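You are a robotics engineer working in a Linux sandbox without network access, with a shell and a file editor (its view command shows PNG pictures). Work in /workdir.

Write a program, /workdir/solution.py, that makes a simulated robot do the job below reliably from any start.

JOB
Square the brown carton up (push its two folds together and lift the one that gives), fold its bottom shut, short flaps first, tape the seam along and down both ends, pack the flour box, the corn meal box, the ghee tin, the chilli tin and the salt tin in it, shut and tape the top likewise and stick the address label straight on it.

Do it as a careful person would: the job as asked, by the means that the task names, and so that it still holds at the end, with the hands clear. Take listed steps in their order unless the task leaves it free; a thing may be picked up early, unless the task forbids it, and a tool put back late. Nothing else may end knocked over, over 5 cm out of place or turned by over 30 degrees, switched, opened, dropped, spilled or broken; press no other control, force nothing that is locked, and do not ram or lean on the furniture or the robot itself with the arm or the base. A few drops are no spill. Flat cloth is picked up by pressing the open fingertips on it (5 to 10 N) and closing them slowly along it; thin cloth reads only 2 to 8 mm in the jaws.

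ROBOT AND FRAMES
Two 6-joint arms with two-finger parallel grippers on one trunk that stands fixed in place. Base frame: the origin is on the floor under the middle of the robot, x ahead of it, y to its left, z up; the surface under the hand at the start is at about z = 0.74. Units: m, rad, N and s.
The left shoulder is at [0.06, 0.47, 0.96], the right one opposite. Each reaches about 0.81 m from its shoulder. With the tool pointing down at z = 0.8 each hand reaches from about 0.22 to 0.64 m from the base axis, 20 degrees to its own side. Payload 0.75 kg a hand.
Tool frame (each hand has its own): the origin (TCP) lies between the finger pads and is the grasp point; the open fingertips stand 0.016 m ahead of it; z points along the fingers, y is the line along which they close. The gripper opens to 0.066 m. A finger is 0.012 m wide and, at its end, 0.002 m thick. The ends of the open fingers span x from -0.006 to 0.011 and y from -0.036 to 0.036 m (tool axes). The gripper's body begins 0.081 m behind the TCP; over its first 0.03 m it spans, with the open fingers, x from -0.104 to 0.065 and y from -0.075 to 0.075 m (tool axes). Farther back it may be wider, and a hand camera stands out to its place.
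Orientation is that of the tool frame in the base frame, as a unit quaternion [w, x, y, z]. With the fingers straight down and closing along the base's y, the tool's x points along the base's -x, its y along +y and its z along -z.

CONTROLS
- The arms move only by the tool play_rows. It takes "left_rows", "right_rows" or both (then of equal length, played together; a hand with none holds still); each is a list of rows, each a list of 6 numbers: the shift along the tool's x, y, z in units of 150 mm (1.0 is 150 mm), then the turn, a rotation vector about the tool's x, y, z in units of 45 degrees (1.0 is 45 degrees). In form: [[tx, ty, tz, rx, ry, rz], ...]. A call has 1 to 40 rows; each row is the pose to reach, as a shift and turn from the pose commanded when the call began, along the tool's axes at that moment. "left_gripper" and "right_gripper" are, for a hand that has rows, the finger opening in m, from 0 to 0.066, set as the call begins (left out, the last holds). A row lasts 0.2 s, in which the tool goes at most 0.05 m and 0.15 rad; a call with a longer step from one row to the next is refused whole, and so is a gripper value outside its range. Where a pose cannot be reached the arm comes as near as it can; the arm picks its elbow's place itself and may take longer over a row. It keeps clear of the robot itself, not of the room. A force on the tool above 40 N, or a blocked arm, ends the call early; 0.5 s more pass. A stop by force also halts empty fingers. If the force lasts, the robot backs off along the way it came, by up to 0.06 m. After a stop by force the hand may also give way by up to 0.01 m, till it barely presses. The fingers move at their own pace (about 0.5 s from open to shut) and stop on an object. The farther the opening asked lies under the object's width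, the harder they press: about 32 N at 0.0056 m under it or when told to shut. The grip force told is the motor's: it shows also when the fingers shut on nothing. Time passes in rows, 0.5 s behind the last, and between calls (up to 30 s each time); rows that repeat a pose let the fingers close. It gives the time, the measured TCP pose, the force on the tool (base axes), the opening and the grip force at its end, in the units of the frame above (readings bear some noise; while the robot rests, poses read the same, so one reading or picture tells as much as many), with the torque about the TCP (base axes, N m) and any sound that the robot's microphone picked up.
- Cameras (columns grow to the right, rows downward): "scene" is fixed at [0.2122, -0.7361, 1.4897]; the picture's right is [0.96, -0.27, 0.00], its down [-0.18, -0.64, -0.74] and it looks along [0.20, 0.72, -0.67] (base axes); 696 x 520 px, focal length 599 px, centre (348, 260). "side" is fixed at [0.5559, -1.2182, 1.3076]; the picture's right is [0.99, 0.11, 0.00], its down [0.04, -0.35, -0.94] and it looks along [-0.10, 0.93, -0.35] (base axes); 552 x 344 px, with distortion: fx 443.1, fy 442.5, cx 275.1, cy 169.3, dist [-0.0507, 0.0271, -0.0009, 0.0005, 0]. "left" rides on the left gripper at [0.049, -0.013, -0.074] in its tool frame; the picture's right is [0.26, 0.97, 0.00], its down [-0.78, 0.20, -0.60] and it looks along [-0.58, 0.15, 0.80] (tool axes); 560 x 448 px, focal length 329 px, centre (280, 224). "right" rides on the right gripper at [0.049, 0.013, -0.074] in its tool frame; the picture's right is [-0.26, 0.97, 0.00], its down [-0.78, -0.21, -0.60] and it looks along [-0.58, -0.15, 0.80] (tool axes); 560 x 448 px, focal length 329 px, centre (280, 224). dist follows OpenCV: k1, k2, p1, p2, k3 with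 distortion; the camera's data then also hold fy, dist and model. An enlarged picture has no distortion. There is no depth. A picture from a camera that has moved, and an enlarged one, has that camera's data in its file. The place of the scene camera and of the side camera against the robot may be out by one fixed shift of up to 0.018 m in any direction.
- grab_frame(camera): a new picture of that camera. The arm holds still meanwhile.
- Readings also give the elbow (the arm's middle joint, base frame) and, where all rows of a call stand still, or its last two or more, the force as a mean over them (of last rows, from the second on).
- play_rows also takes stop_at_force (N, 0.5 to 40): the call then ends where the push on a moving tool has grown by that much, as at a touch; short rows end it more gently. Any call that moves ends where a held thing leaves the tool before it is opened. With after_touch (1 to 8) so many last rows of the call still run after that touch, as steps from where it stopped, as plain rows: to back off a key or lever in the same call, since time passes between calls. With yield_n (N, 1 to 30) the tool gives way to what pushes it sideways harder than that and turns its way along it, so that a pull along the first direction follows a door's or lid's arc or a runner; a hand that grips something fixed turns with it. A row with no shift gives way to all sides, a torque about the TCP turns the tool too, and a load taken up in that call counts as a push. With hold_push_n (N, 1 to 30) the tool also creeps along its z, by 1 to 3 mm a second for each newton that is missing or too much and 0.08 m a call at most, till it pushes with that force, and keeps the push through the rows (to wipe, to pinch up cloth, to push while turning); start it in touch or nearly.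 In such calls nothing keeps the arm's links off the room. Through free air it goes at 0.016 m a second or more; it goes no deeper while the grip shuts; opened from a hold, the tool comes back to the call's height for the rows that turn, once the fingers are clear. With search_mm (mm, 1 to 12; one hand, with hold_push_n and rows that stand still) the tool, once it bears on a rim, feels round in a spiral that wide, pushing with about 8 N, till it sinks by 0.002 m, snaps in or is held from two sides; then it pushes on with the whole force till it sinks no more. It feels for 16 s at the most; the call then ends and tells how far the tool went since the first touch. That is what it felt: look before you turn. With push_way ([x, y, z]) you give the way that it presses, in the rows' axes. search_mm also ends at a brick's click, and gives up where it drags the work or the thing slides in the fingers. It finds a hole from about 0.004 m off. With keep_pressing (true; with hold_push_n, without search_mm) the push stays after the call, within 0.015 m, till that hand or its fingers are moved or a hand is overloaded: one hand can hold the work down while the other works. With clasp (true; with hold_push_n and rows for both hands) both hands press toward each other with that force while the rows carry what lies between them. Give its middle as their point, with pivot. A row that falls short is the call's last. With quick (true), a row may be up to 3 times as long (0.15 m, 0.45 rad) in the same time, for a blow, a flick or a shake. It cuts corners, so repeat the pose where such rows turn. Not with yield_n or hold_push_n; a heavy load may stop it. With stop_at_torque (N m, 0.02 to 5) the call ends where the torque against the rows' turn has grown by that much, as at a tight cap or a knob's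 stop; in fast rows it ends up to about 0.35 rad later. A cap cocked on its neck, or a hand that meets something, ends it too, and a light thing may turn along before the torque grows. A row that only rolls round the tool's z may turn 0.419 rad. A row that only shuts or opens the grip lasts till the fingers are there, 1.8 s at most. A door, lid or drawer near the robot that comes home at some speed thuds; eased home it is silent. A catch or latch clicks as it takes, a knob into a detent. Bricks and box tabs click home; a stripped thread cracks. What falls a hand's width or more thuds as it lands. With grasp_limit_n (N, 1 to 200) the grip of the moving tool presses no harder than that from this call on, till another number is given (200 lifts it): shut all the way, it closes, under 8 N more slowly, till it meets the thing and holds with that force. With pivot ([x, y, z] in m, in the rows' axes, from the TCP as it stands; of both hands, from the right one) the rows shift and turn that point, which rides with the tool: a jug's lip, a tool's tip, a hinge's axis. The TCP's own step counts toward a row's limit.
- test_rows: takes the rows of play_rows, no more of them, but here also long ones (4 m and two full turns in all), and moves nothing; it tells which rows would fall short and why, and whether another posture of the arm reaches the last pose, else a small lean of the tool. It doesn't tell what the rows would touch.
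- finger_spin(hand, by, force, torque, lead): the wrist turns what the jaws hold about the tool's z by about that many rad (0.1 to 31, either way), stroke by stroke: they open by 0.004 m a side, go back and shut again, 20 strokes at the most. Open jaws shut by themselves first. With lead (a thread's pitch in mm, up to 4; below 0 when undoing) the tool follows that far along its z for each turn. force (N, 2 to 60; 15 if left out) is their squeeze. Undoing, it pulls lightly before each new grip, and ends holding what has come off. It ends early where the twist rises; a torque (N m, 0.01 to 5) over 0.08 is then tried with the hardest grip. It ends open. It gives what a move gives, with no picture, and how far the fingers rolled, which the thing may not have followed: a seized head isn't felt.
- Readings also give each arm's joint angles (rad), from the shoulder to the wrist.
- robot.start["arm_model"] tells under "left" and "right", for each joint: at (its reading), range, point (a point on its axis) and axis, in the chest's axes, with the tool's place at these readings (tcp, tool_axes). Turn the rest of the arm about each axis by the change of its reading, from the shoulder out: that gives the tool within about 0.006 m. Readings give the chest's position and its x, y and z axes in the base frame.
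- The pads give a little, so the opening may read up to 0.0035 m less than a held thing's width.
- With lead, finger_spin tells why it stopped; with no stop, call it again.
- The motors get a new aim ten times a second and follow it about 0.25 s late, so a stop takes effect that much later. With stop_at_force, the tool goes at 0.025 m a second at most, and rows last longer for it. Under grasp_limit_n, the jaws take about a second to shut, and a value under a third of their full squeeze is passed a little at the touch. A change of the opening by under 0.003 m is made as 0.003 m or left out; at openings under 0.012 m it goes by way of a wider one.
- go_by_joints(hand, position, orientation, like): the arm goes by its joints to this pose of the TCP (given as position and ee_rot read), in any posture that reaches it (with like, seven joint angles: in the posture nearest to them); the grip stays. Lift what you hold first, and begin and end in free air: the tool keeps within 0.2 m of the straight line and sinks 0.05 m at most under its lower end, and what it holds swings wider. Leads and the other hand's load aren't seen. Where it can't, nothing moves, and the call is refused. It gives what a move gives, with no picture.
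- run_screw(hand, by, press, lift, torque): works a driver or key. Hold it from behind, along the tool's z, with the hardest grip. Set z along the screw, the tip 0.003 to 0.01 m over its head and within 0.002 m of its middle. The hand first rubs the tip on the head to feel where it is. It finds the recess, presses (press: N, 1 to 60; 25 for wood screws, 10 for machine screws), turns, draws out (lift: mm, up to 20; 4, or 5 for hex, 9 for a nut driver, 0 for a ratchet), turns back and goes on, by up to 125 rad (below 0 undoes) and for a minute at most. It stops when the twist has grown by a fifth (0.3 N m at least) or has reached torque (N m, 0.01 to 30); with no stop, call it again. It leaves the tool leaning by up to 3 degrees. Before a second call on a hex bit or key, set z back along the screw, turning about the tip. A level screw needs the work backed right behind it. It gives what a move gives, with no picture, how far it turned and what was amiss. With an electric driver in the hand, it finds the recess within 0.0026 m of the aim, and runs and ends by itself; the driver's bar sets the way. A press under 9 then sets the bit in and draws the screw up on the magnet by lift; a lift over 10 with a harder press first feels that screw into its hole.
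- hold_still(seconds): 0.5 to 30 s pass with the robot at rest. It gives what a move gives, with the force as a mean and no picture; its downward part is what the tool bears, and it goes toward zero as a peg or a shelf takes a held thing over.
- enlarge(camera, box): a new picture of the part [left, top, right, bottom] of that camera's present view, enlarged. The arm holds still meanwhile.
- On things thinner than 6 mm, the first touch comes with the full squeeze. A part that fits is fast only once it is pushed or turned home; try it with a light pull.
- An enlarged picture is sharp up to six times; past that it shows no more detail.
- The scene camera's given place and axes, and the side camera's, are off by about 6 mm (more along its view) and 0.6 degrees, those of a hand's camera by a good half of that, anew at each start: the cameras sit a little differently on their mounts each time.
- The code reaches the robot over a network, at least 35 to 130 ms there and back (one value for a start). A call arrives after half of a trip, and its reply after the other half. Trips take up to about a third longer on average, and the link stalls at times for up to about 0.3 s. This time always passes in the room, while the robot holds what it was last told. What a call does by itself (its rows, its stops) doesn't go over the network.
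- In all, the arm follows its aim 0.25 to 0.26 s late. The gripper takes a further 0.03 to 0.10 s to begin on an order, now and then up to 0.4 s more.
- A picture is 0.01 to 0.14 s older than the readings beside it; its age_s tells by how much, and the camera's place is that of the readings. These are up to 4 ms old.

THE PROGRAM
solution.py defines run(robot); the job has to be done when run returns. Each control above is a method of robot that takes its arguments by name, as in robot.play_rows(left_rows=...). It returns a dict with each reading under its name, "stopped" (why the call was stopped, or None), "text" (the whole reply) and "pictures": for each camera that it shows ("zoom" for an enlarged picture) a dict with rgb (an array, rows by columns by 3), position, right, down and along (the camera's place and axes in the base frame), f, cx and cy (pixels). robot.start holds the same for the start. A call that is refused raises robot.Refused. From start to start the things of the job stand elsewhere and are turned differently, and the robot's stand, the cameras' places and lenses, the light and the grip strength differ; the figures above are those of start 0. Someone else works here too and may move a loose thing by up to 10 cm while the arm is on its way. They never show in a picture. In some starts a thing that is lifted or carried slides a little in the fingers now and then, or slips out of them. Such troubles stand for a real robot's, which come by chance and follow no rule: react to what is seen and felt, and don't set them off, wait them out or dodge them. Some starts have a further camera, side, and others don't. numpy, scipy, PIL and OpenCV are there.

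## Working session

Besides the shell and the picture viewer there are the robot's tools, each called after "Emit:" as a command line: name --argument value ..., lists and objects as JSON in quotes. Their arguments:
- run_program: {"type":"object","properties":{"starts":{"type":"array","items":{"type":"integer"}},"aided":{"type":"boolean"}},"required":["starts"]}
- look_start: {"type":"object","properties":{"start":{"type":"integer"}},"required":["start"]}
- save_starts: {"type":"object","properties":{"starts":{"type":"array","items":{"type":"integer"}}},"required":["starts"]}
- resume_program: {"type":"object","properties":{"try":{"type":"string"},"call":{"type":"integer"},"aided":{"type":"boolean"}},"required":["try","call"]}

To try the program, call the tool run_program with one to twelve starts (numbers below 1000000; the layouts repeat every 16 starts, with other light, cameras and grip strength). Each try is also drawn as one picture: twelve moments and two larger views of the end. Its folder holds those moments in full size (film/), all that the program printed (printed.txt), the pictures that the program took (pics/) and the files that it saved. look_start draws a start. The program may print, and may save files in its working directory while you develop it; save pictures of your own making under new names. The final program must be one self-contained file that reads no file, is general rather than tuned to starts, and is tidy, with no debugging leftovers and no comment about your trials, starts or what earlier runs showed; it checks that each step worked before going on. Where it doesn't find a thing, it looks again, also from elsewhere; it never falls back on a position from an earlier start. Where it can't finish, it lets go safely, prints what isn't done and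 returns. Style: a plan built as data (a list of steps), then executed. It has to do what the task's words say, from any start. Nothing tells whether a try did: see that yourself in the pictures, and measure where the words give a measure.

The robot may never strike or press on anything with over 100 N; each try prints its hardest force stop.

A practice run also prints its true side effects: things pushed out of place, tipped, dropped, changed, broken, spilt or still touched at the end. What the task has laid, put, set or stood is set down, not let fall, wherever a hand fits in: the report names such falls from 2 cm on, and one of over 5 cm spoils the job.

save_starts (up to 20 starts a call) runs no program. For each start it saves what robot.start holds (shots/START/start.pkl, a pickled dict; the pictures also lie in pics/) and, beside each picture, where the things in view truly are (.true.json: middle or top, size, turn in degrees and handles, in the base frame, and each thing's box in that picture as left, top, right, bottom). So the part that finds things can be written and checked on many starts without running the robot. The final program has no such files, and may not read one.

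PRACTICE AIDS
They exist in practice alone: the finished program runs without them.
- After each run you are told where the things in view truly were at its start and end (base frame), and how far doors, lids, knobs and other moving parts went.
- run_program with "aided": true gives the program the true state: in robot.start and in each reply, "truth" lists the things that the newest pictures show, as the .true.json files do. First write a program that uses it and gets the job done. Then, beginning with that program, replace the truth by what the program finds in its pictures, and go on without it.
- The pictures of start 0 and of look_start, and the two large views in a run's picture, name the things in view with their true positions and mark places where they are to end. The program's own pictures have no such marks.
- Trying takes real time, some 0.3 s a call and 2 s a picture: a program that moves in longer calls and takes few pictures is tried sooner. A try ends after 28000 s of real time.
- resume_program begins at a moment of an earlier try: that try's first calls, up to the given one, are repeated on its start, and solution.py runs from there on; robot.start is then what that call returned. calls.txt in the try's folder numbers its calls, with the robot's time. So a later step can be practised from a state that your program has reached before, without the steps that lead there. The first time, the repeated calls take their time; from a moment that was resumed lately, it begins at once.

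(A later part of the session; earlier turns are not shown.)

```bash
cd /workdir/dev && ls -la . old && cat core.py
```

```text
.:
total 100
drwxr-xr-x 3 agent agent  4096 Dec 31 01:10 .
drwxr-xr-x 8 agent agent  4096 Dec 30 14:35 ..
-rw-r--r-- 1 agent agent 13823 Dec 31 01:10 core.py
-rw-r--r-- 1 agent agent  6169 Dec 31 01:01 dbg.py
-rw-r--r-- 1 agent agent  2576 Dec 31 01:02 dry.py
-rwxr-xr-x 1 agent agent    95 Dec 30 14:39 lg
-rwxr-xr-x 1 agent agent   105 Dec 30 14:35 mk.sh
-rwxr-xr-x 1 agent agent  1462 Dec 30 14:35 mont.py
-rw-r--r-- 1 agent agent   522 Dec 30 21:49 off.py
drwxr-xr-x 2 agent agent  4096 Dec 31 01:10 old
-rw-r--r-- 1 agent agent   761 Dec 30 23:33 tab.py
-rw-r--r-- 1 agent agent  1373 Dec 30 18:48 topv.py
-rw-r--r-- 1 agent agent  1822 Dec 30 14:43 ut.py
-rw-r--r-- 1 agent agent   989 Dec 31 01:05 v1.py
-rw-r--r-- 1 agent agent  2380 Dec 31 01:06 v2.py
-rw-r--r-- 1 agent agent   800 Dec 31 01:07 v3.py
-rw-r--r-- 1 agent agent  2063 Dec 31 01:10 v4.py
-rw-r--r-- 1 agent agent 11104 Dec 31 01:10 vis.py
-rw-r--r-- 1 agent agent  1269 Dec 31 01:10 vt.py

old:
total 316
drwxr-xr-x 2 agent agent  4096 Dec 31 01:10 .
drwxr-xr-x 3 agent agent  4096 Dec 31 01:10 ..
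-rw-r--r-- 1 agent agent 12912 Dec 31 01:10 core.py
-rw-r--r-- 1 agent agent  6169 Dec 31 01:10 dbg.py
-rw-r--r-- 1 agent agent   950 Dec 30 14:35 e1.py
-rw-r--r-- 1 agent agent  1331 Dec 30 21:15 e10.py
-rw-r--r-- 1 agent agent   285 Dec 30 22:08 e11.py
-rw-r--r-- 1 agent agent  1478 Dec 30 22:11 e12.py
-rw-r--r-- 1 agent agent  1280 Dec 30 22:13 e13.py
-rw-r--r-- 1 agent agent  1318 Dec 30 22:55 e14.py
-rw-r--r-- 1 agent agent  1375 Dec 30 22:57 e15.py
-rw-r--r-- 1 agent agent  2057 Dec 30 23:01 e16.py
-rw-r--r-- 1 agent agent  2387 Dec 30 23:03 e17.py
-rw-r--r-- 1 agent agent  1832 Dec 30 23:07 e18.py
-rw-r--r-- 1 agent agent  1609 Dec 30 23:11 e19.py
-rw-r--r-- 1 agent agent  1016 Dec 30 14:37 e2.py
-rw-r--r-- 1 agent agent   820 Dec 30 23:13 e20.py
-rw-r--r-- 1 agent agent  3632 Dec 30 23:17 e21.py
-rw-r--r-- 1 agent agent  3532 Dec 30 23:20 e22.py
-rw-r--r-- 1 agent agent   161 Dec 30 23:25 e23.py
-rw-r--r-- 1 agent agent   655 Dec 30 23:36 e24.py
-rw-r--r-- 1 agent agent   625 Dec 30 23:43 e25.py
-rw-r--r-- 1 agent agent    85 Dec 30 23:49 e26.py
-rw-r--r-- 1 agent agent   420 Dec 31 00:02 e27.py
-rw-r--r-- 1 agent agent  3066 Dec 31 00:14 e28.py
-rw-r--r-- 1 agent agent  2783 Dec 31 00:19 e29.py
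-rw-r--r-- 1 agent agent  1605 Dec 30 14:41 e3.py
-rw-r--r-- 1 agent agent  1369 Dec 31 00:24 e30.py
-rw-r--r-- 1 agent agent  2891 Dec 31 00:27 e31.py
-rw-r--r-- 1 agent agent  1916 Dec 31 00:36 e32.py
-rw-r--r-- 1 agent agent  2489 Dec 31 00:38 e33.py
-rw-r--r-- 1 agent agent  2268 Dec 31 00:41 e34.py
-rw-r--r-- 1 agent agent  3131 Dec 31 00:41 e35.py
-rw-r--r-- 1 agent agent   564 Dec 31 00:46 e36.py
-rw-r--r-- 1 agent agent  1313 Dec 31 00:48 e37.py
-rw-r--r-- 1 agent agent  1714 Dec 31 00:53 e38.py
-rw-r--r-- 1 agent agent  2112 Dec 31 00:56 e39.py
-rw-r--r-- 1 agent agent  1932 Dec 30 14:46 e4.py
-rw-r--r-- 1 agent agent  1447 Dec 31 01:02 e40.py
-rw-r--r-- 1 agent agent  1618 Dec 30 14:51 e5.py
-rw-r--r-- 1 agent agent  3310 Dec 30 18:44 e6.py
-rw-r--r-- 1 agent agent  1875 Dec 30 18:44 e7.py
-rw-r--r-- 1 agent agent   605 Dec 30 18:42 e8.py
-rw-r--r-- 1 agent agent   287 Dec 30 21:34 e9.py
-rw-r--r-- 1 agent agent  1173 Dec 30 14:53 fit1.py
-rw-r--r-- 1 agent agent   759 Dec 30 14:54 fit2.py
-rw-r--r-- 1 agent agent   802 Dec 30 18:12 fit3.py
-rw-r--r-- 1 agent agent  1063 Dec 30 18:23 fit4.py
-rw-r--r-- 1 agent agent  1479 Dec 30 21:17 fit5.py
-rw-r--r-- 1 agent agent   691 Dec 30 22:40 gun.py
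-rw-r--r-- 1 agent agent 11117 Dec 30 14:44 lib0.py
-rw-r--r-- 1 agent agent  3356 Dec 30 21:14 lib1.py
-rw-r--r-- 1 agent agent  1387 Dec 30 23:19 r1.py
-rw-r--r-- 1 agent agent   706 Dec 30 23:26 r2.py
-rw-r--r-- 1 agent agent   739 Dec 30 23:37 r3.py
-rw-r--r-- 1 agent agent   365 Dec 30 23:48 r4.py
-rw-r--r-- 1 agent agent   783 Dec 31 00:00 r5.py
-rw-r--r-- 1 agent agent   698 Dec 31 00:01 r6.py
-rw-r--r-- 1 agent agent   706 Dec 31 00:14 r7.py
-rw-r--r-- 1 agent agent   835 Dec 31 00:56 r8.py
-rw-r--r-- 1 agent agent  5259 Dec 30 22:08 s1.py
-rw-r--r-- 1 agent agent  4269 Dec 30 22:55 s2.py
-rw-r--r-- 1 agent agent  5717 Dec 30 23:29 s3.py
-rw-r--r-- 1 agent agent  8576 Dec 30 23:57 s4.py
-rw-r--r-- 1 agent agent  4076 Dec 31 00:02 s5.py
-rw-r--r-- 1 agent agent  9147 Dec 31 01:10 vis.py
import math

import cv2
import numpy as np
from scipy.ndimage import map_coordinates
from scipy.spatial.transform import Rotation

rad, deg = math.radians, math.degrees
X, Y, UP = np.eye(3)
TABLE = 0.74
TIP = 0.016


class Trouble(Exception):
    """A step did not work and cannot be mended."""


# ---------------------------------------------------------------- geometry

def unit(v):
    v = np.asarray(v, float)
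    return v / np.linalg.norm(v)


def heading(angle):
    return np.array([math.cos(angle), math.sin(angle), 0.0])


def wrap(angle, period=2 * math.pi):
    return (angle + period / 2) % period - period / 2


def rotm(axis, angle):
    x, y, z = unit(axis)
    K = np.array([[0, -z, y], [z, 0, -x], [-y, x, 0]])
    return np.eye(3) + math.sin(angle) * K + (1 - math.cos(angle)) * K @ K


def rotvec(R):
    return Rotation.from_matrix(R).as_rotvec()


def pose(p, R=None):
    T = np.eye(4)
    T[:3, 3] = p
    if R is not None:
        T[:3, :3] = R
    return T


def level(p, yaw):
    return pose(p, rotm(UP, yaw))


def inv(T):
    return pose(-T[:3, :3].T @ T[:3, 3], T[:3, :3].T)


def at(T, p):
    return np.asarray(p, float) @ T[:3, :3].T + T[:3, 3]


def axes(z, y=None, x=None):
    """The rotation with this z axis whose y (or x) axis lies nearest to the one given."""
    z = unit(z)
    if y is not None:
        y = unit(np.asarray(y, float) - z * np.dot(y, z))
        return np.column_stack([np.cross(y, z), y, z])
    x = unit(np.asarray(x, float) - z * np.dot(x, z))
    return np.column_stack([x, np.cross(z, x), z])


def slant(degrees, toward):
    """The direction that leans so far from straight down toward a level one."""
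    return -UP * math.cos(rad(degrees)) + np.asarray(toward) * math.sin(rad(degrees))


def tip(p, R):
    """The tool pose whose fingertips stand at p."""
    return pose(np.asarray(p, float) - TIP * R[:, 2], R)


def shifted(T, d):
    return pose(T[:3, 3] + np.asarray(d, float), T[:3, :3])


def backed(T, d):
    return shifted(T, -d * T[:3, 2])


def swung(T, point, axis, angle):
    R = rotm(axis, angle)
    return pose(point + R @ (T[:3, 3] - point), R @ T[:3, :3])


def blend(A, B, s):
    turn = Rotation.from_rotvec(s * rotvec(A[:3, :3].T @ B[:3, :3])).as_matrix()
    return pose(A[:3, 3] + s * (B[:3, 3] - A[:3, 3]), A[:3, :3] @ turn)


def carried(T, A, B):
    """T, shifted and turned on the spot as much as it takes from A to B."""
    return pose(T[:3, 3] + B[:3, 3] - A[:3, 3], B[:3, :3] @ A[:3, :3].T @ T[:3, :3])


def twist(v):
    return pose(v[3:], Rotation.from_rotvec(v[:3]).as_matrix())


def yaw_of(T):
    return math.atan2(T[1, 0], T[0, 0])


def apart(A, B):
    return np.linalg.norm(A[:3, 3] - B[:3, 3]), np.linalg.norm(rotvec(A[:3, :3].T @ B[:3, :3]))


# ---------------------------------------------------------------- the arms

JOINTS = [0, 1, 3, 4, 5, 6]
STIFFNESS = np.array([65.0, 300, 300, 30, 80, 13])
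HAND = np.array([[0, 0.036, TIP], [0, -0.036, TIP], [0, 0.075, -0.078], [0, -0.075, -0.078], [0.066, 0, -0.075],
                 [-0.11, 0, -0.10], [-0.11, 0, -0.145], [0.04, 0, -0.2], [-0.04, 0, -0.2]])


class Arm:
    """One arm: its kinematics, its readings, where it is meant to be (aim) and what it was told (cmd)."""

    def __init__(self, name, start):
        model, chest = start["arm_model"][name], np.array(start["chest position"])
        self.name = name
        self.side = 1 if name == "left" else -1
        self.zero = np.array(model["at"])[JOINTS]
        self.limits = np.array(model["range"])[JOINTS]
        self.points = np.array(model["point"])[JOINTS] + chest
        self.axes = np.array([unit(model["axis"][i]) for i in JOINTS])
        R = np.array(model["tool_axes"]).T
        self.home = pose(np.array(model["tcp"]) + chest, axes(R[:, 2], y=R[:, 1]))
        self.shoulder = self.points[1]
        self.offset, self.lens = np.zeros(6), np.zeros(6)
        self.park = pose([0.33, 0.33 * self.side, 1.03], axes(-UP, y=Y))
        self.hold(None)
        self.read(start)
        self.rebase()

    def read(self, reply):
        n = self.name
        w, x, y, z = reply[n + "_ee_rot"]
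        self.reading = pose(reply[n + "_position"], Rotation.from_quat([x, y, z, w]).as_matrix())
        self.q = np.array(reply[n + "_joint angles"])[JOINTS]
        self.T = self.corrected(self.reading, self.q, self.offset)
        self.gap = reply[n + "_finger_gap"]

    def corrected(self, T, q, offset):
        """Where the tool is when it reads T at the joint readings q, if these are out by offset."""
        return carried(T, self.fk(q - self.offset)[0], self.fk(q - self.offset + offset)[0])

    def calibrate(self, offset, lens):
        """Take over by how much the joints' readings and the place of the hand's camera are out."""
        self.aim = carried(self.aim, self.fk(self.q_aim)[0], self.fk(self.q_aim - self.offset + offset)[0])
        self.offset, self.lens = offset, lens
        self.T = self.corrected(self.reading, self.q, offset)

    def hold(self, weight, middle=(0, 0, 0), contact=(0, 0, TIP)):
        """Note what the hand carries: its weight (N), its middle and the point that it pushes with (tool frame)."""
        self.burden, self.contact = (weight or 0.0, np.array(middle, float)), np.array(contact, float)

    def rebase(self):
        self.aim, self.cmd = self.T, self.reading
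        self.q_aim = self.ik(self.T, self.q)[0]
        self.slack, self.push, self.trim = np.zeros(6), np.zeros(3), np.zeros(3)

    @property
    def tips(self):
        return at(self.T, [0, 0, TIP])

    @property
    def lag(self):
        """How far the fingertips are short of their aim."""
        return at(self.aim, [0, 0, TIP]) - self.tips

    def fk(self, q):
        R, t = np.eye(3), np.zeros(3)
        points, lines = np.empty((6, 3)), np.empty((6, 3))
        for i in range(6):
            points[i], lines[i] = R @ self.points[i] + t, R @ self.axes[i]
            R = R @ rotm(self.axes[i], q[i] + self.offset[i] - self.zero[i])
            t = points[i] - R @ self.points[i]
        return pose(t, R) @ self.home, points, lines

    def ik(self, T, q, rounds=40):
        q = np.array(q, float)
        for _ in range(rounds):
            F, points, lines = self.fk(q)
            e = np.r_[T[:3, 3] - F[:3, 3], 0.2 * rotvec(T[:3, :3] @ F[:3, :3].T)]
            if np.linalg.norm(e) < 1e-4:
                break
            J = np.vstack([np.cross(lines, F[:3, 3] - points).T, 0.2 * lines.T])
            d = J.T @ np.linalg.solve(J @ J.T + 1e-4 * np.eye(6), e)
            q = np.clip(q + d * min(1, 0.4 / np.abs(d).max()), self.limits[:, 0], self.limits[:, 1])
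        return q, np.linalg.norm(e)

    def postures(self, T):
        """The joint angles, elbow up, that reach T."""
        found = []
        for roll in (-2.2, -0.7, 0.7, 2.2):
            for bend in (-1.0, 1.0):
                for spin in (-1.6, 1.6):
                    q, miss = self.ik(T, [0.6, 0.3, 1.5, roll, bend, spin], 25)
                    if miss < 3e-4 and all(np.abs(q - other).max() > 0.1 for other in found):
                        found.append(q)
        return found

    def room(self, q, poses):
        """How far (rad) the joints stay from their limits and from a stretched wrist along poses; -1 if out of reach."""
        least, T = 1.0, self.fk(q)[0]
        for goal in poses:
            d, a = apart(T, goal)
            n = max(1, math.ceil(max(d / 0.04, a / 0.15)))
            for i in range(n):
                nxt, miss = self.ik(blend(T, goal, (i + 1) / n), q, 12)
                if miss > 3e-4 or np.abs(nxt - q).max() > 0.7:
                    return -1.0
                q = nxt
                least = min(least, (q - self.limits[:, 0]).min(), (self.limits[:, 1] - q).min(), abs(q[4]))
            T = goal
        return least

    def route(self, q_goal):
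        """Poses on which the joints of the wrist turn evenly to q_goal while no part of the hand sinks on the way."""
        ends = self.aim, self.fk(q_goal)[0]
        lowest = [at(T, HAND)[:, 2].min() for T in ends]
        n = math.ceil(max(apart(*ends)[0] / 0.035, np.abs(q_goal - self.q_aim).max() / 0.1, 1))
        poses = []
        for s in np.arange(1, n + 1) / n:
            q = self.q_aim + s * (q_goal - self.q_aim)
            for _ in range(8):
                F, points, lines = self.fk(q)
                e = blend(*ends, s)[:3, 3] - F[:3, 3]
                e[2] = lowest[0] + s * (lowest[1] - lowest[0]) - at(F, HAND)[:, 2].min()
                J = np.cross(lines[:3], F[:3, 3] - points[:3]).T
                q[:3] += np.clip(J.T @ np.linalg.solve(J @ J.T + 2e-3 * np.eye(3), e), -0.2, 0.2)
                q[2] = np.clip(q[2], 0.6, 2.8)
            poses.append(self.fk(q)[0])
        return poses[:-1] + [ends[1]]

    def give(self, way):
        """How far (m) the fingertips yield along way for each newton along it."""
        F, points, lines = self.fk(self.q_aim)
        return float(((np.cross(lines, at(F, self.contact) - points) @ way) ** 2 / STIFFNESS).sum())

    def advance(self, T, push):
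        """Aim at T with this push at the fingertips; returns the pose to command, which leads by the joints' give."""
        q, _ = self.ik(shifted(T, self.trim), self.q_aim)
        F, points, lines = self.fk(q)
        lever = np.cross(lines[1], points[4] - points[1])[2]
        low = np.array([-0.003, min(0.068 * lever, -0.008), -0.016, -0.003, -0.004, -0.004])
        high = np.array([0.003, 0.010 * lever, 0.0, 0.003, 0.004, 0.004])
        give = np.cross(lines, at(F, self.contact) - points) / STIFFNESS[:, None]
        sag = np.cross(lines, at(F, self.burden[1]) - points)[:, 2] * self.burden[0] / STIFFNESS
        self.slack = np.clip(self.slack + 3 * (q - self.q_aim) + 4 * give @ (push - self.push), low, high)
        self.aim, self.q_aim, self.push = T, q, push
        return carried(shifted(T, self.trim), F, self.fk(q - self.offset + self.slack + sag + give @ push)[0])


class Bot:
    """Moves both arms through absolute poses."""

    def __init__(self, robot):
        self.robot = robot
        self.last = robot.start
        self.L, self.R = Arm("left", robot.start), Arm("right", robot.start)
        self.arms = (self.L, self.R)

    def took(self, reply):
        self.last = reply
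        for arm in self.arms:
            arm.read(reply)
        return reply

    def ready(self, arm, poses):
        """Take the arm through free air to the first of poses, in a posture from which it can follow the others."""
        arm.trim = np.zeros(3)
        for _ in range(3):
            if arm.room(arm.q_aim, poses) > 0.15:
                self.move({arm: poses[0]}, step=0.04, turn=0.13)
            else:
                scored = [(min(arm.room(q, poses), 0.3) - 0.03 * np.abs(q - arm.q).sum(), tuple(q)) for q in arm.postures(poses[0])]
                if not scored or max(scored)[0] < -0.5:
                    break
                self.move({arm: arm.route(np.array(max(scored)[1]))[:-1] + [poses[0]]}, step=0.04, turn=0.14)
            arm.q_aim = arm.ik(arm.aim, arm.q)[0]
            if apart(arm.T, poses[0])[0] < 0.03 and arm.room(arm.q_aim, poses) > 0:
                return
        raise Trouble(f"the {arm.name} arm cannot reach its work")

    def settle(self, *arms):
        """Make up, in the moves that follow, for how far these hands rest from their aims in free air."""
        for arm in arms:
            arm.trim = np.clip(arm.trim + arm.lag, -0.02, 0.02)

    def move(self, ways, grips=None, pushes=None, step=0.03, turn=0.11, rest=0, **options):
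        """Take each arm in ways through its poses, together. Returns why it was stopped, or None."""
        grips, pushes = grips or {}, pushes or {}
        ways = {arm: [w] if isinstance(w, np.ndarray) else list(w) for arm, w in ways.items()}
        for arm in list(grips) + list(pushes):
            ways.setdefault(arm, [arm.aim])
        legs = max(len(w) for w in ways.values())
        ways = {arm: [arm.aim] + w + [w[-1]] * (legs - len(w)) for arm, w in ways.items()}
        aims = {arm: [] for arm in ways}
        for i in range(legs):
            spans = [apart(w[i], w[i + 1]) for w in ways.values()]
            n = max(1, *(math.ceil(max(d / step, a / turn)) for d, a in spans))
            for arm, w in ways.items():
                aims[arm] += [blend(w[i], w[i + 1], (j + 1) / n) for j in range(n)]
        cmds = {}
        for arm, poses in aims.items():
            first, last = arm.push, np.asarray(pushes.get(arm, np.zeros(3)), float)
            cmds[arm] = [arm.cmd] + [arm.advance(T, first + (last - first) * (j + 1) / len(poses)) for j, T in enumerate(poses)]
        rows = {arm: [] for arm in ways}
        for i in range(len(next(iter(aims.values())))):
            spans = [apart(c[i], c[i + 1]) for c in cmds.values()]
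            n = max(1, *(math.ceil(max(d / min(0.048, step + 0.008), a / 0.145)) for d, a in spans))
            for arm, c in cmds.items():
                rows[arm] += [blend(c[i], c[i + 1], (j + 1) / n) for j in range(n)]
        for arm in rows:
            rows[arm] += rows[arm][-1:] * rest
        for i in range(0, len(next(iter(rows.values()))), 40):
            call = dict(options)
            for arm, poses in rows.items():
                steps = [inv(arm.cmd) @ T for T in poses[i:i + 40]]
                call[arm.name + "_rows"] = [np.r_[D[:3, 3] / 0.15, rotvec(D[:3, :3]) / (math.pi / 4)].tolist() for D in steps]
                arm.cmd = poses[i:i + 40][-1]
                if i == 0 and arm in grips:
                    call[arm.name + "_gripper"] = float(grips[arm])
            if self.took(self.robot.play_rows(**call))["stopped"]:
                for arm in rows:
                    arm.rebase()
                break
        return self.last["stopped"]
```

```bash
cd /workdir/dev && cat vis.py && cat v4.py && cat dry.py && cat mk.sh
```

```text
# ---------------------------------------------------------------- pictures

def ramp(v, low, high):
    return np.clip((v - low) / (high - low), 0, 1)


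class View:
    """A picture, its colours measured against grey, and its camera."""

    def __init__(self, picture, arm=None):
        self.rgb, self.arm = picture["rgb"], arm
        self.camera = pose(picture["position"], np.column_stack([picture[k] for k in ("right", "down", "along")]))
        self.f, self.centre = picture["f"], np.array([picture["cx"], picture["cy"]])
        if arm is not None:
            self.reading, self.q, self.mount = arm.reading, arm.q, inv(arm.reading) @ self.camera
            self.camera = self.placed(arm.offset, arm.lens)
        smooth = cv2.GaussianBlur(self.rgb.astype(np.float32), (0, 0), 0.8)
        r, g, b = np.moveaxis(np.log(smooth + 8), 2, 0)
        light, warm, green = smooth.mean(2), r - b, g - (r + b) / 2
        grey = (np.abs(warm - 0.03) < 0.2) & (np.abs(green) < 0.08) & (light > 70) & (light < 240)
        usual = [np.median(v[grey]) for v in (light, warm, green)] if grey.sum() > 500 else [130.0, 0.0, 0.0]
        self.light, self.warm, self.green = light / usual[0], warm - usual[1], green - usual[2]
        dark = (self.light < 0.55) & (np.abs(self.warm) < 0.17) & (np.abs(self.green) < 0.08)
        self.hidden = cv2.dilate(cv2.morphologyEx(dark.astype(np.uint8), cv2.MORPH_OPEN, np.ones((7, 7))), np.ones((7, 7)))

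    def placed(self, offset, lens):
        """The pose of a hand's camera if the joints' readings and its mount are out by so much."""
        return self.arm.corrected(self.reading, self.q, offset) @ twist(lens) @ self.mount

    def colour(self, name):
        """How much (0 to 1) each pixel has of this colour."""
        w, g = self.warm, self.green
        if name == "brown":
            return ramp(w, 0.12, 0.42) * ramp(g + 0.06 * w, -0.06, -0.02) * ramp(0.25 * w - g, -0.05, -0.01)
        if name == "orange":
            return ramp(w, 0.66, 0.9) * ramp(g, -0.08, -0.03) * ramp(0.26 * w - g, -0.02, 0.03)
        if name == "red":
            return ramp(w, 0.15, 0.55) * ramp(-g - 0.15 * w, -0.02, 0.04)
        if name == "yellow":
            return ramp(w, 0.3, 0.9) * ramp(g - 0.25 * w, -0.02, 0.03)
        if name == "blue":
            return ramp(-w, 0.12, 0.45) * ramp(-g, -0.25, -0.15)
        if name == "green":
            return ramp(g - 1.2 * np.maximum(w, 0), 0.1, 0.3)
        return ramp(self.light, 1.1, 1.4) * ramp(-np.hypot(w, g), -0.3, -0.2)

    def pixels(self, points, camera=None):
        p = at(inv(self.camera if camera is None else camera), points)
        return self.centre + self.f * p[..., :2] / np.maximum(p[..., 2:], 0.02)

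    def ground(self, pixels, z):
        """Where the rays through these pixels meet the height z."""
        u = (np.asarray(pixels, float) - self.centre) / self.f
        d = np.concatenate([u, np.ones_like(u[..., :1])], -1) @ self.camera[:3, :3].T
        return self.camera[:3, 3] + d * (z - self.camera[2, 3]) / np.minimum(d[..., 2:], -1e-3)

    def sample(self, image, pixels, outside=0.0):
        u = np.asarray(pixels, np.float32)
        values = map_coordinates(image, [u[..., 1].ravel(), u[..., 0].ravel()], np.float32, order=1, cval=outside)
        return values.reshape(u.shape[:-1])

    def cover(self, solids, shrink=1, camera=None):
        """The picture of convex solids, and the pixels of their corners."""
        image = np.zeros([n // shrink for n in self.rgb.shape[:2]], np.uint8)
        u = self.pixels(np.concatenate(solids), camera)
        fixed = np.round(np.clip((u + 0.5) / shrink - 0.5, -4000, 4000) * 8).astype(np.int32)
        for corners in np.split(fixed, np.cumsum([len(solid) for solid in solids])[:-1]):
            cv2.fillConvexPoly(image, cv2.convexHull(corners), 1, shift=3)
        return image, u

    def outline(self, solids, camera=None, spacing=5):
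        """Points along the outline of convex solids: the two corners that each lies between, its share, its normal."""
        cover, u = self.cover(solids, 1, camera)
        rims, first = [], 0
        for solid in solids:
            hull = first + cv2.convexHull(u[first:first + len(solid)].astype(np.float32), returnPoints=False)[:, 0]
            rims += zip(hull, np.roll(hull, -1))
            first += len(solid)
        rows = []
        for i, j in rims:
            length = np.linalg.norm(u[j] - u[i])
            n = min(200, int(length / spacing + 0.7))
            rows += [(i, j, (k + 0.5) / n, (u[j, 1] - u[i, 1]) / length, (u[i, 0] - u[j, 0]) / length) for k in range(n)]
        rows = np.array(rows).reshape(-1, 5)
        i, j, t, normal = rows[:, 0].astype(int), rows[:, 1].astype(int), rows[:, 2:3], rows[:, 3:]
        p = u[i] * (1 - t) + u[j] * t
        free = sum(self.sample(cover, p + d * normal, 1) for d in (1.8, 4.5)) < 0.5
        free &= self.sample(cover, p - 3 * normal) > 0.5
        return i[free], j[free], t[free], normal[free]

    def edges(self, mask, points, normals, reach):
        """How far along each normal the mask ends, how sharply, and whether that place can be seen."""
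        d = np.arange(-reach - 3, reach + 4)
        line = points[:, None] + d[:, None] * normals[:, None]
        profile, blind = self.sample(mask, line), self.sample(self.hidden, line, 1) > 0
        part = lambda v, k: v[:, 3 + k:v.shape[1] - 3 + k]
        fall = sum(w * (part(profile, -k) - part(profile, k)) for k, w in ((1, 0.4), (2, 0.35), (3, 0.25)))
        fall[part(blind, 0) | part(blind, 2) | part(blind, -2)] = 0
        best = np.argmax(fall * (1 - 0.4 * (d[3:-3] / reach) ** 2), 1)
        a, b, c = (fall[np.arange(len(best)), np.clip(best + k, 0, 2 * reach)] for k in (-1, 0, 1))
        fine = np.clip(0.5 * (a - c) / np.minimum(a - 2 * b + c, -1e-3), -0.5, 0.5)
        return best - reach + fine, b, ~blind[:, reach + 3]


def fit(shape, guess, doubt, views, masks, reaches=(14, 10, 7, 5, 4, 4), cameras=None, start=None):
    """Adjust the values of a shape till its outline lies on the masks' edges; doubt is how far each may be from guess.

    Returns the values, the share of the visible outline that lies on an edge, and the number of such points."""
    guess, doubt = np.array(guess, float), np.array(doubt, float)
    cameras = cameras or (lambda values: [view.camera for view in views])
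    x = guess if start is None else np.array(start, float)
    for reach in reaches:
        solids, places = shape(x), cameras(x)
        varied = [(np.concatenate(shape(x + d)), cameras(x + d)) for d in 1e-3 * np.diag(doubt)]
        slopes, offsets, weights, visible = [], [], [], 0
        for k, (view, mask) in enumerate(zip(views, masks)):
            i, j, t, normal = view.outline(solids, places[k])
            u = np.array([view.pixels(corners, moved[k]) for corners, moved in [(np.concatenate(solids), places)] + varied])
            p = u[:, i] * (1 - t) + u[:, j] * t
            offset, sharpness, seen = view.edges(mask, p[0], normal, reach)
            slopes.append(1e3 * ((p[1:] - p[0]) * normal).sum(2).T)
            offsets.append(offset)
            weights.append(ramp(sharpness, 0.15, 0.45))
            visible += seen.sum()
        J, offset, weight = np.concatenate(slopes), np.concatenate(offsets), np.concatenate(weights)
        step = np.zeros(len(x))
        for width in (reach, 0.6 * reach, 0.4 * reach):
            w = weight / (1 + ((offset - J @ step) / width) ** 2) ** 2 / (0.75 * reach) ** 2
            step = np.linalg.solve(J.T @ (J * w[:, None]) + np.eye(len(x)), J.T @ (w * offset) - (x - guess) / doubt)
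        x = x + step * doubt
    good = int(((np.abs(offset - J @ step) < 2.2) & (weight > 0.3)).sum())
    return x, good / max(visible, 1), good


def search(shape, seeds, strides, views, masks, keep=3):
    """The values, starting from the best few seeds, at which a shape covers most of the masks and least of the rest."""
    gains = [cv2.resize((2 * mask - 1) * (1 - view.hidden), None, fx=0.25, fy=0.25, interpolation=cv2.INTER_AREA)
             for view, mask in zip(views, masks)]

    def score(x):
        solids = shape(x)
        return sum(float(gain[view.cover(solids, 4)[0] > 0].sum()) for view, gain in zip(views, gains))

    found = []
    for best, x in sorted(((score(x), tuple(x)) for x in np.array(seeds, float)), reverse=True)[:keep]:
        steps = np.diag(strides)[np.nonzero(strides)]
        for scale in (1, 1, 0.5, 0.25):
            for _ in range(12):
                nearby = max((score(x + d), tuple(x + d)) for d in scale * np.vstack([steps, -steps]))
                if nearby[0] <= best:
                    break
                best, x = nearby
        found.append((best, x))
    return [np.array(x) for _, x in sorted(found, reverse=True)]


def blobs(views, masks, z, size):
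    """Where patches of the masks, about size across, lie if they are at the height z."""
    places = []
    for view, mask in zip(views, masks):
        solid = cv2.morphologyEx((mask > 0.5).astype(np.uint8), cv2.MORPH_CLOSE, np.ones((5, 5)))
        _, _, stats, middles = cv2.connectedComponentsWithStats(solid)
        for area, p in zip(stats[1:, 4], view.ground(middles[1:], z)):
            across = math.sqrt(area) * np.linalg.norm(p - view.camera[:3, 3]) / view.f
            if 0.35 * size < across < 3 * size and 0.1 < p[0] < 0.9 and abs(p[1]) < 0.85:
                places.append(p[:2])
    return places


# ---------------------------------------------------------------- shapes

LONG, SHORT, FLAP, BOARD, INSET = 0.21, 0.15, 0.077, 0.0036, 0.002
HINGE = {"long": 0.0505, "short": 0.0465}
CUBE = np.array([[i, j, k] for i in (0, 1) for j in (0, 1) for k in (0, 1)], float)
LYING = np.column_stack([X, UP, -Y])


def block(corner, *sides):
    return corner + CUBE @ np.array(sides)


def carton(upper, lower, shear=0.0, stance=np.eye(3)):
    """The boards of the carton as it rests on the table.

    upper and lower are the flaps' angles, inward, at the walls toward -y, +x, +y and -x; shear leans the short walls."""
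    across = SHORT * heading(math.pi / 2 - shear)
    posts = np.array([0 * X, LONG * X, LONG * X + across, across]) - (LONG * X + across) / 2
    boards = []
    for k, kind in enumerate(("long", "short") * 2):
        a, side = posts[k], posts[(k + 1) % 4] - posts[k]
        u, h = unit(side), HINGE[kind]
        out = np.array([u[1], -u[0], 0])
        boards.append(block(a - h * UP, side, BOARD * out, 2 * h * UP))
        for way, angle in ((UP, upper[k]), (-UP, lower[k])):
            c, s = math.cos(angle), math.sin(angle)
            n = c * out + s * way
            boards.append(block(a + INSET * u + h * way + BOARD / 2 * (out - n), side - 2 * INSET * u, BOARD * n, FLAP * (c * way - s * out)))
    boards = np.array(boards) @ stance.T
    return boards - boards[..., 2].min() * UP


def placed(solids):
    """The shape of solids that stand on the table at x, y and yaw."""
    return lambda v: [at(level([v[0], v[1], TABLE], v[2]), solid) for solid in solids]


FLAT = carton([0] * 4, [0] * 4, rad(88), LYING)
exec(open('vt.py').read())
T0, model, out = pickle.load(open(glob.glob(f'/workdir/runs/087*/views.pkl')[0], 'rb'))
st = pickle.load(open(f'/workdir/shots/3/start.pkl', 'rb')); st['arm_model'] = model
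c = T0['brown carton']; yaw = rad(c['yaw']); o = np.array([*c['centre'][:2], TABLE]) + 0.075 * heading(yaw)
arms = {n: Arm(n, st) for n in ('left', 'right')}
views = []
for name, q, T, pic, _ in out:
    a = arms[name]; a.reading, a.q = T, q; views.append(View(pic, a))
masks = [v.colour('brown') * (1 - v.colour('orange')) for v in views]
D = np.r_[[0.012, 0.012, 0.015, 0.03, 0.03, 0.05], [0.006] * 3, [0.002] * 3]
def calib(idx, g):
    V, M = [views[k] for k in idx], [masks[k] for k in idx]
    cams = lambda x: [v.placed(*np.split(x[3:15] if v.arm.side > 0 else x[15:], 2)) for v in V]
    t0 = time.time()
    x, share, n = fit(placed(FLAT), np.r_[g, np.zeros(24)], np.r_[0.05, 0.05, 0.2, D, D], V, M, (60, 45, 32, 24, 16, 12, 8, 6, 4, 4, 4), cams)
    return x, share, n, time.time() - t0
t0 = time.time(); idx = [0, 12]
seeds = [[*p, a] for p in blobs([views[k] for k in idx], [masks[k] for k in idx], TABLE, 0.3) for a in np.radians(np.arange(0, 180, 15))]
g = search(placed([FLAT.reshape(-1, 3)]), seeds, [0.02, 0.02, 0.1], [views[k] for k in idx], [masks[k] for k in idx])[0]
g[2] = yaw + wrap(g[2] - yaw, math.pi); print('search', mm(g[:2] - o[:2]), deg(g[2] - yaw), time.time() - t0)
x0, share, n, t = calib(range(24), g)
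print(mm(x0[:2] - o[:2]), round(deg(x0[2] - yaw), 2), share, n, t); print(mm(x0[3:15]), mm(x0[15:]))
rng = np.random.default_rng(0)
for k in (3, 4, 4, 6, 6, 6, 8):
    idx = list(rng.choice(12, k, False)) + list(12 + rng.choice(12, k, False))
    x, share, n, t = calib(idx, g)
    e = []
    for a, s in ((arms['left'], slice(3, 9)), (arms['right'], slice(15, 21))):
        d = [apart(a.fk(v.q + x[s])[0], a.fk(v.q + x0[s])[0]) for v in views if v.arm is a]; e.append((round(max(p for p, _ in d) * 1000, 1), round(deg(max(r for _, r in d)), 2)))
    print(k, mm(x[:2] - o[:2]), round(deg(x[2] - yaw), 2), round(share, 2), e)
"""dry.py START... : runs /workdir/solution.py on a stand-in robot that only follows its aims"""
import sys, pickle, glob, json, os, numpy as np
from scipy.spatial.transform import Rotation
class Fake:
    class Refused(Exception): pass
    def __init__(s, k):
        s.start = pickle.load(open(f'/workdir/shots/{k}/start.pkl', 'rb')); T = {}
        for f in glob.glob(f'/workdir/shots/{k}/pics/*.true.json'):
            for t in json.load(open(f))['things']: T[t['name']] = t
        s.start['truth'] = list(T.values()); s.r = dict(s.start); s.n = s.pics = s.rows = 0; s.dry = True
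    def reply(s, **more):
        s.n += 1; r = dict(s.r); r.update(stopped=None, text='', heard=None, pictures={}); r['clock'] = s.r['clock'] + 0.7
        for a in s.bot.arms:
            q, miss = a.ik(a.aim, a.q_aim)
            if miss > 1e-3: print('DRY: unreachable', a.name, round(miss, 3), np.round(a.aim[:3, 3], 3), np.round(q, 2))
            T = a.fk(q)[0]; x, y, z, w = Rotation.from_matrix(T[:3, :3]).as_quat()
            r[a.name + '_position'] = T[:3, 3].tolist(); r[a.name + '_ee_rot'] = [w, x, y, z]; r[a.name + '_joint angles'] = list(q[:2]) + [0] + list(q[2:])
        r.update(more); s.r = r; return r
    def play_rows(s, **k):
        more = {}
        for n in ('left', 'right'):
            if n + '_rows' in k:
                R = np.array([[0] * 6] + k[n + '_rows']); assert 1 < len(R) <= 41
                assert np.linalg.norm(np.diff(R[:, :3], axis=0), axis=1).max() * 0.15 <= 0.05
                Q = Rotation.from_rotvec(R[:, 3:] * np.pi / 4); assert (Q[:-1].inv() * Q[1:]).magnitude().max() <= 0.15
                rows = len(R) - 1
            if n + '_gripper' in k: assert 0 <= k[n + '_gripper'] <= 0.066, k[n + '_gripper']; more[n + '_finger_gap'] = k[n + '_gripper']
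        s.rows += rows; s.r['clock'] += 0.2 * rows
        return s.reply(**more)
    def hold_still(s, seconds): return s.reply()
    def test_rows(s, **k): return s.reply()
    def grab_frame(s, camera): s.pics += 1; return dict(pictures={camera: s.start['pictures'][camera]}, truth=s.start['truth'], stopped=None, text='')
    def enlarge(s, camera, box): s.pics += 1; return dict(pictures={'zoom': s.start['pictures'][camera]}, truth=s.start['truth'], stopped=None, text='')
os.makedirs('/tmp/dry', exist_ok=True); os.chdir('/tmp/dry')
for k in sys.argv[1:]:
    G = {'__name__': 'solution'}; exec(compile(open('/workdir/solution.py').read(), 'solution.py', 'exec'), G)
    f = Fake(int(k)); G['run'](f); print(f'start {k}: {f.n} calls, {f.pics} pictures, {f.r["clock"]:.0f} s')
#!/bin/bash
cd /workdir/dev; cat "$@" > /workdir/solution.py; python3 -m py_compile /workdir/solution.py
```

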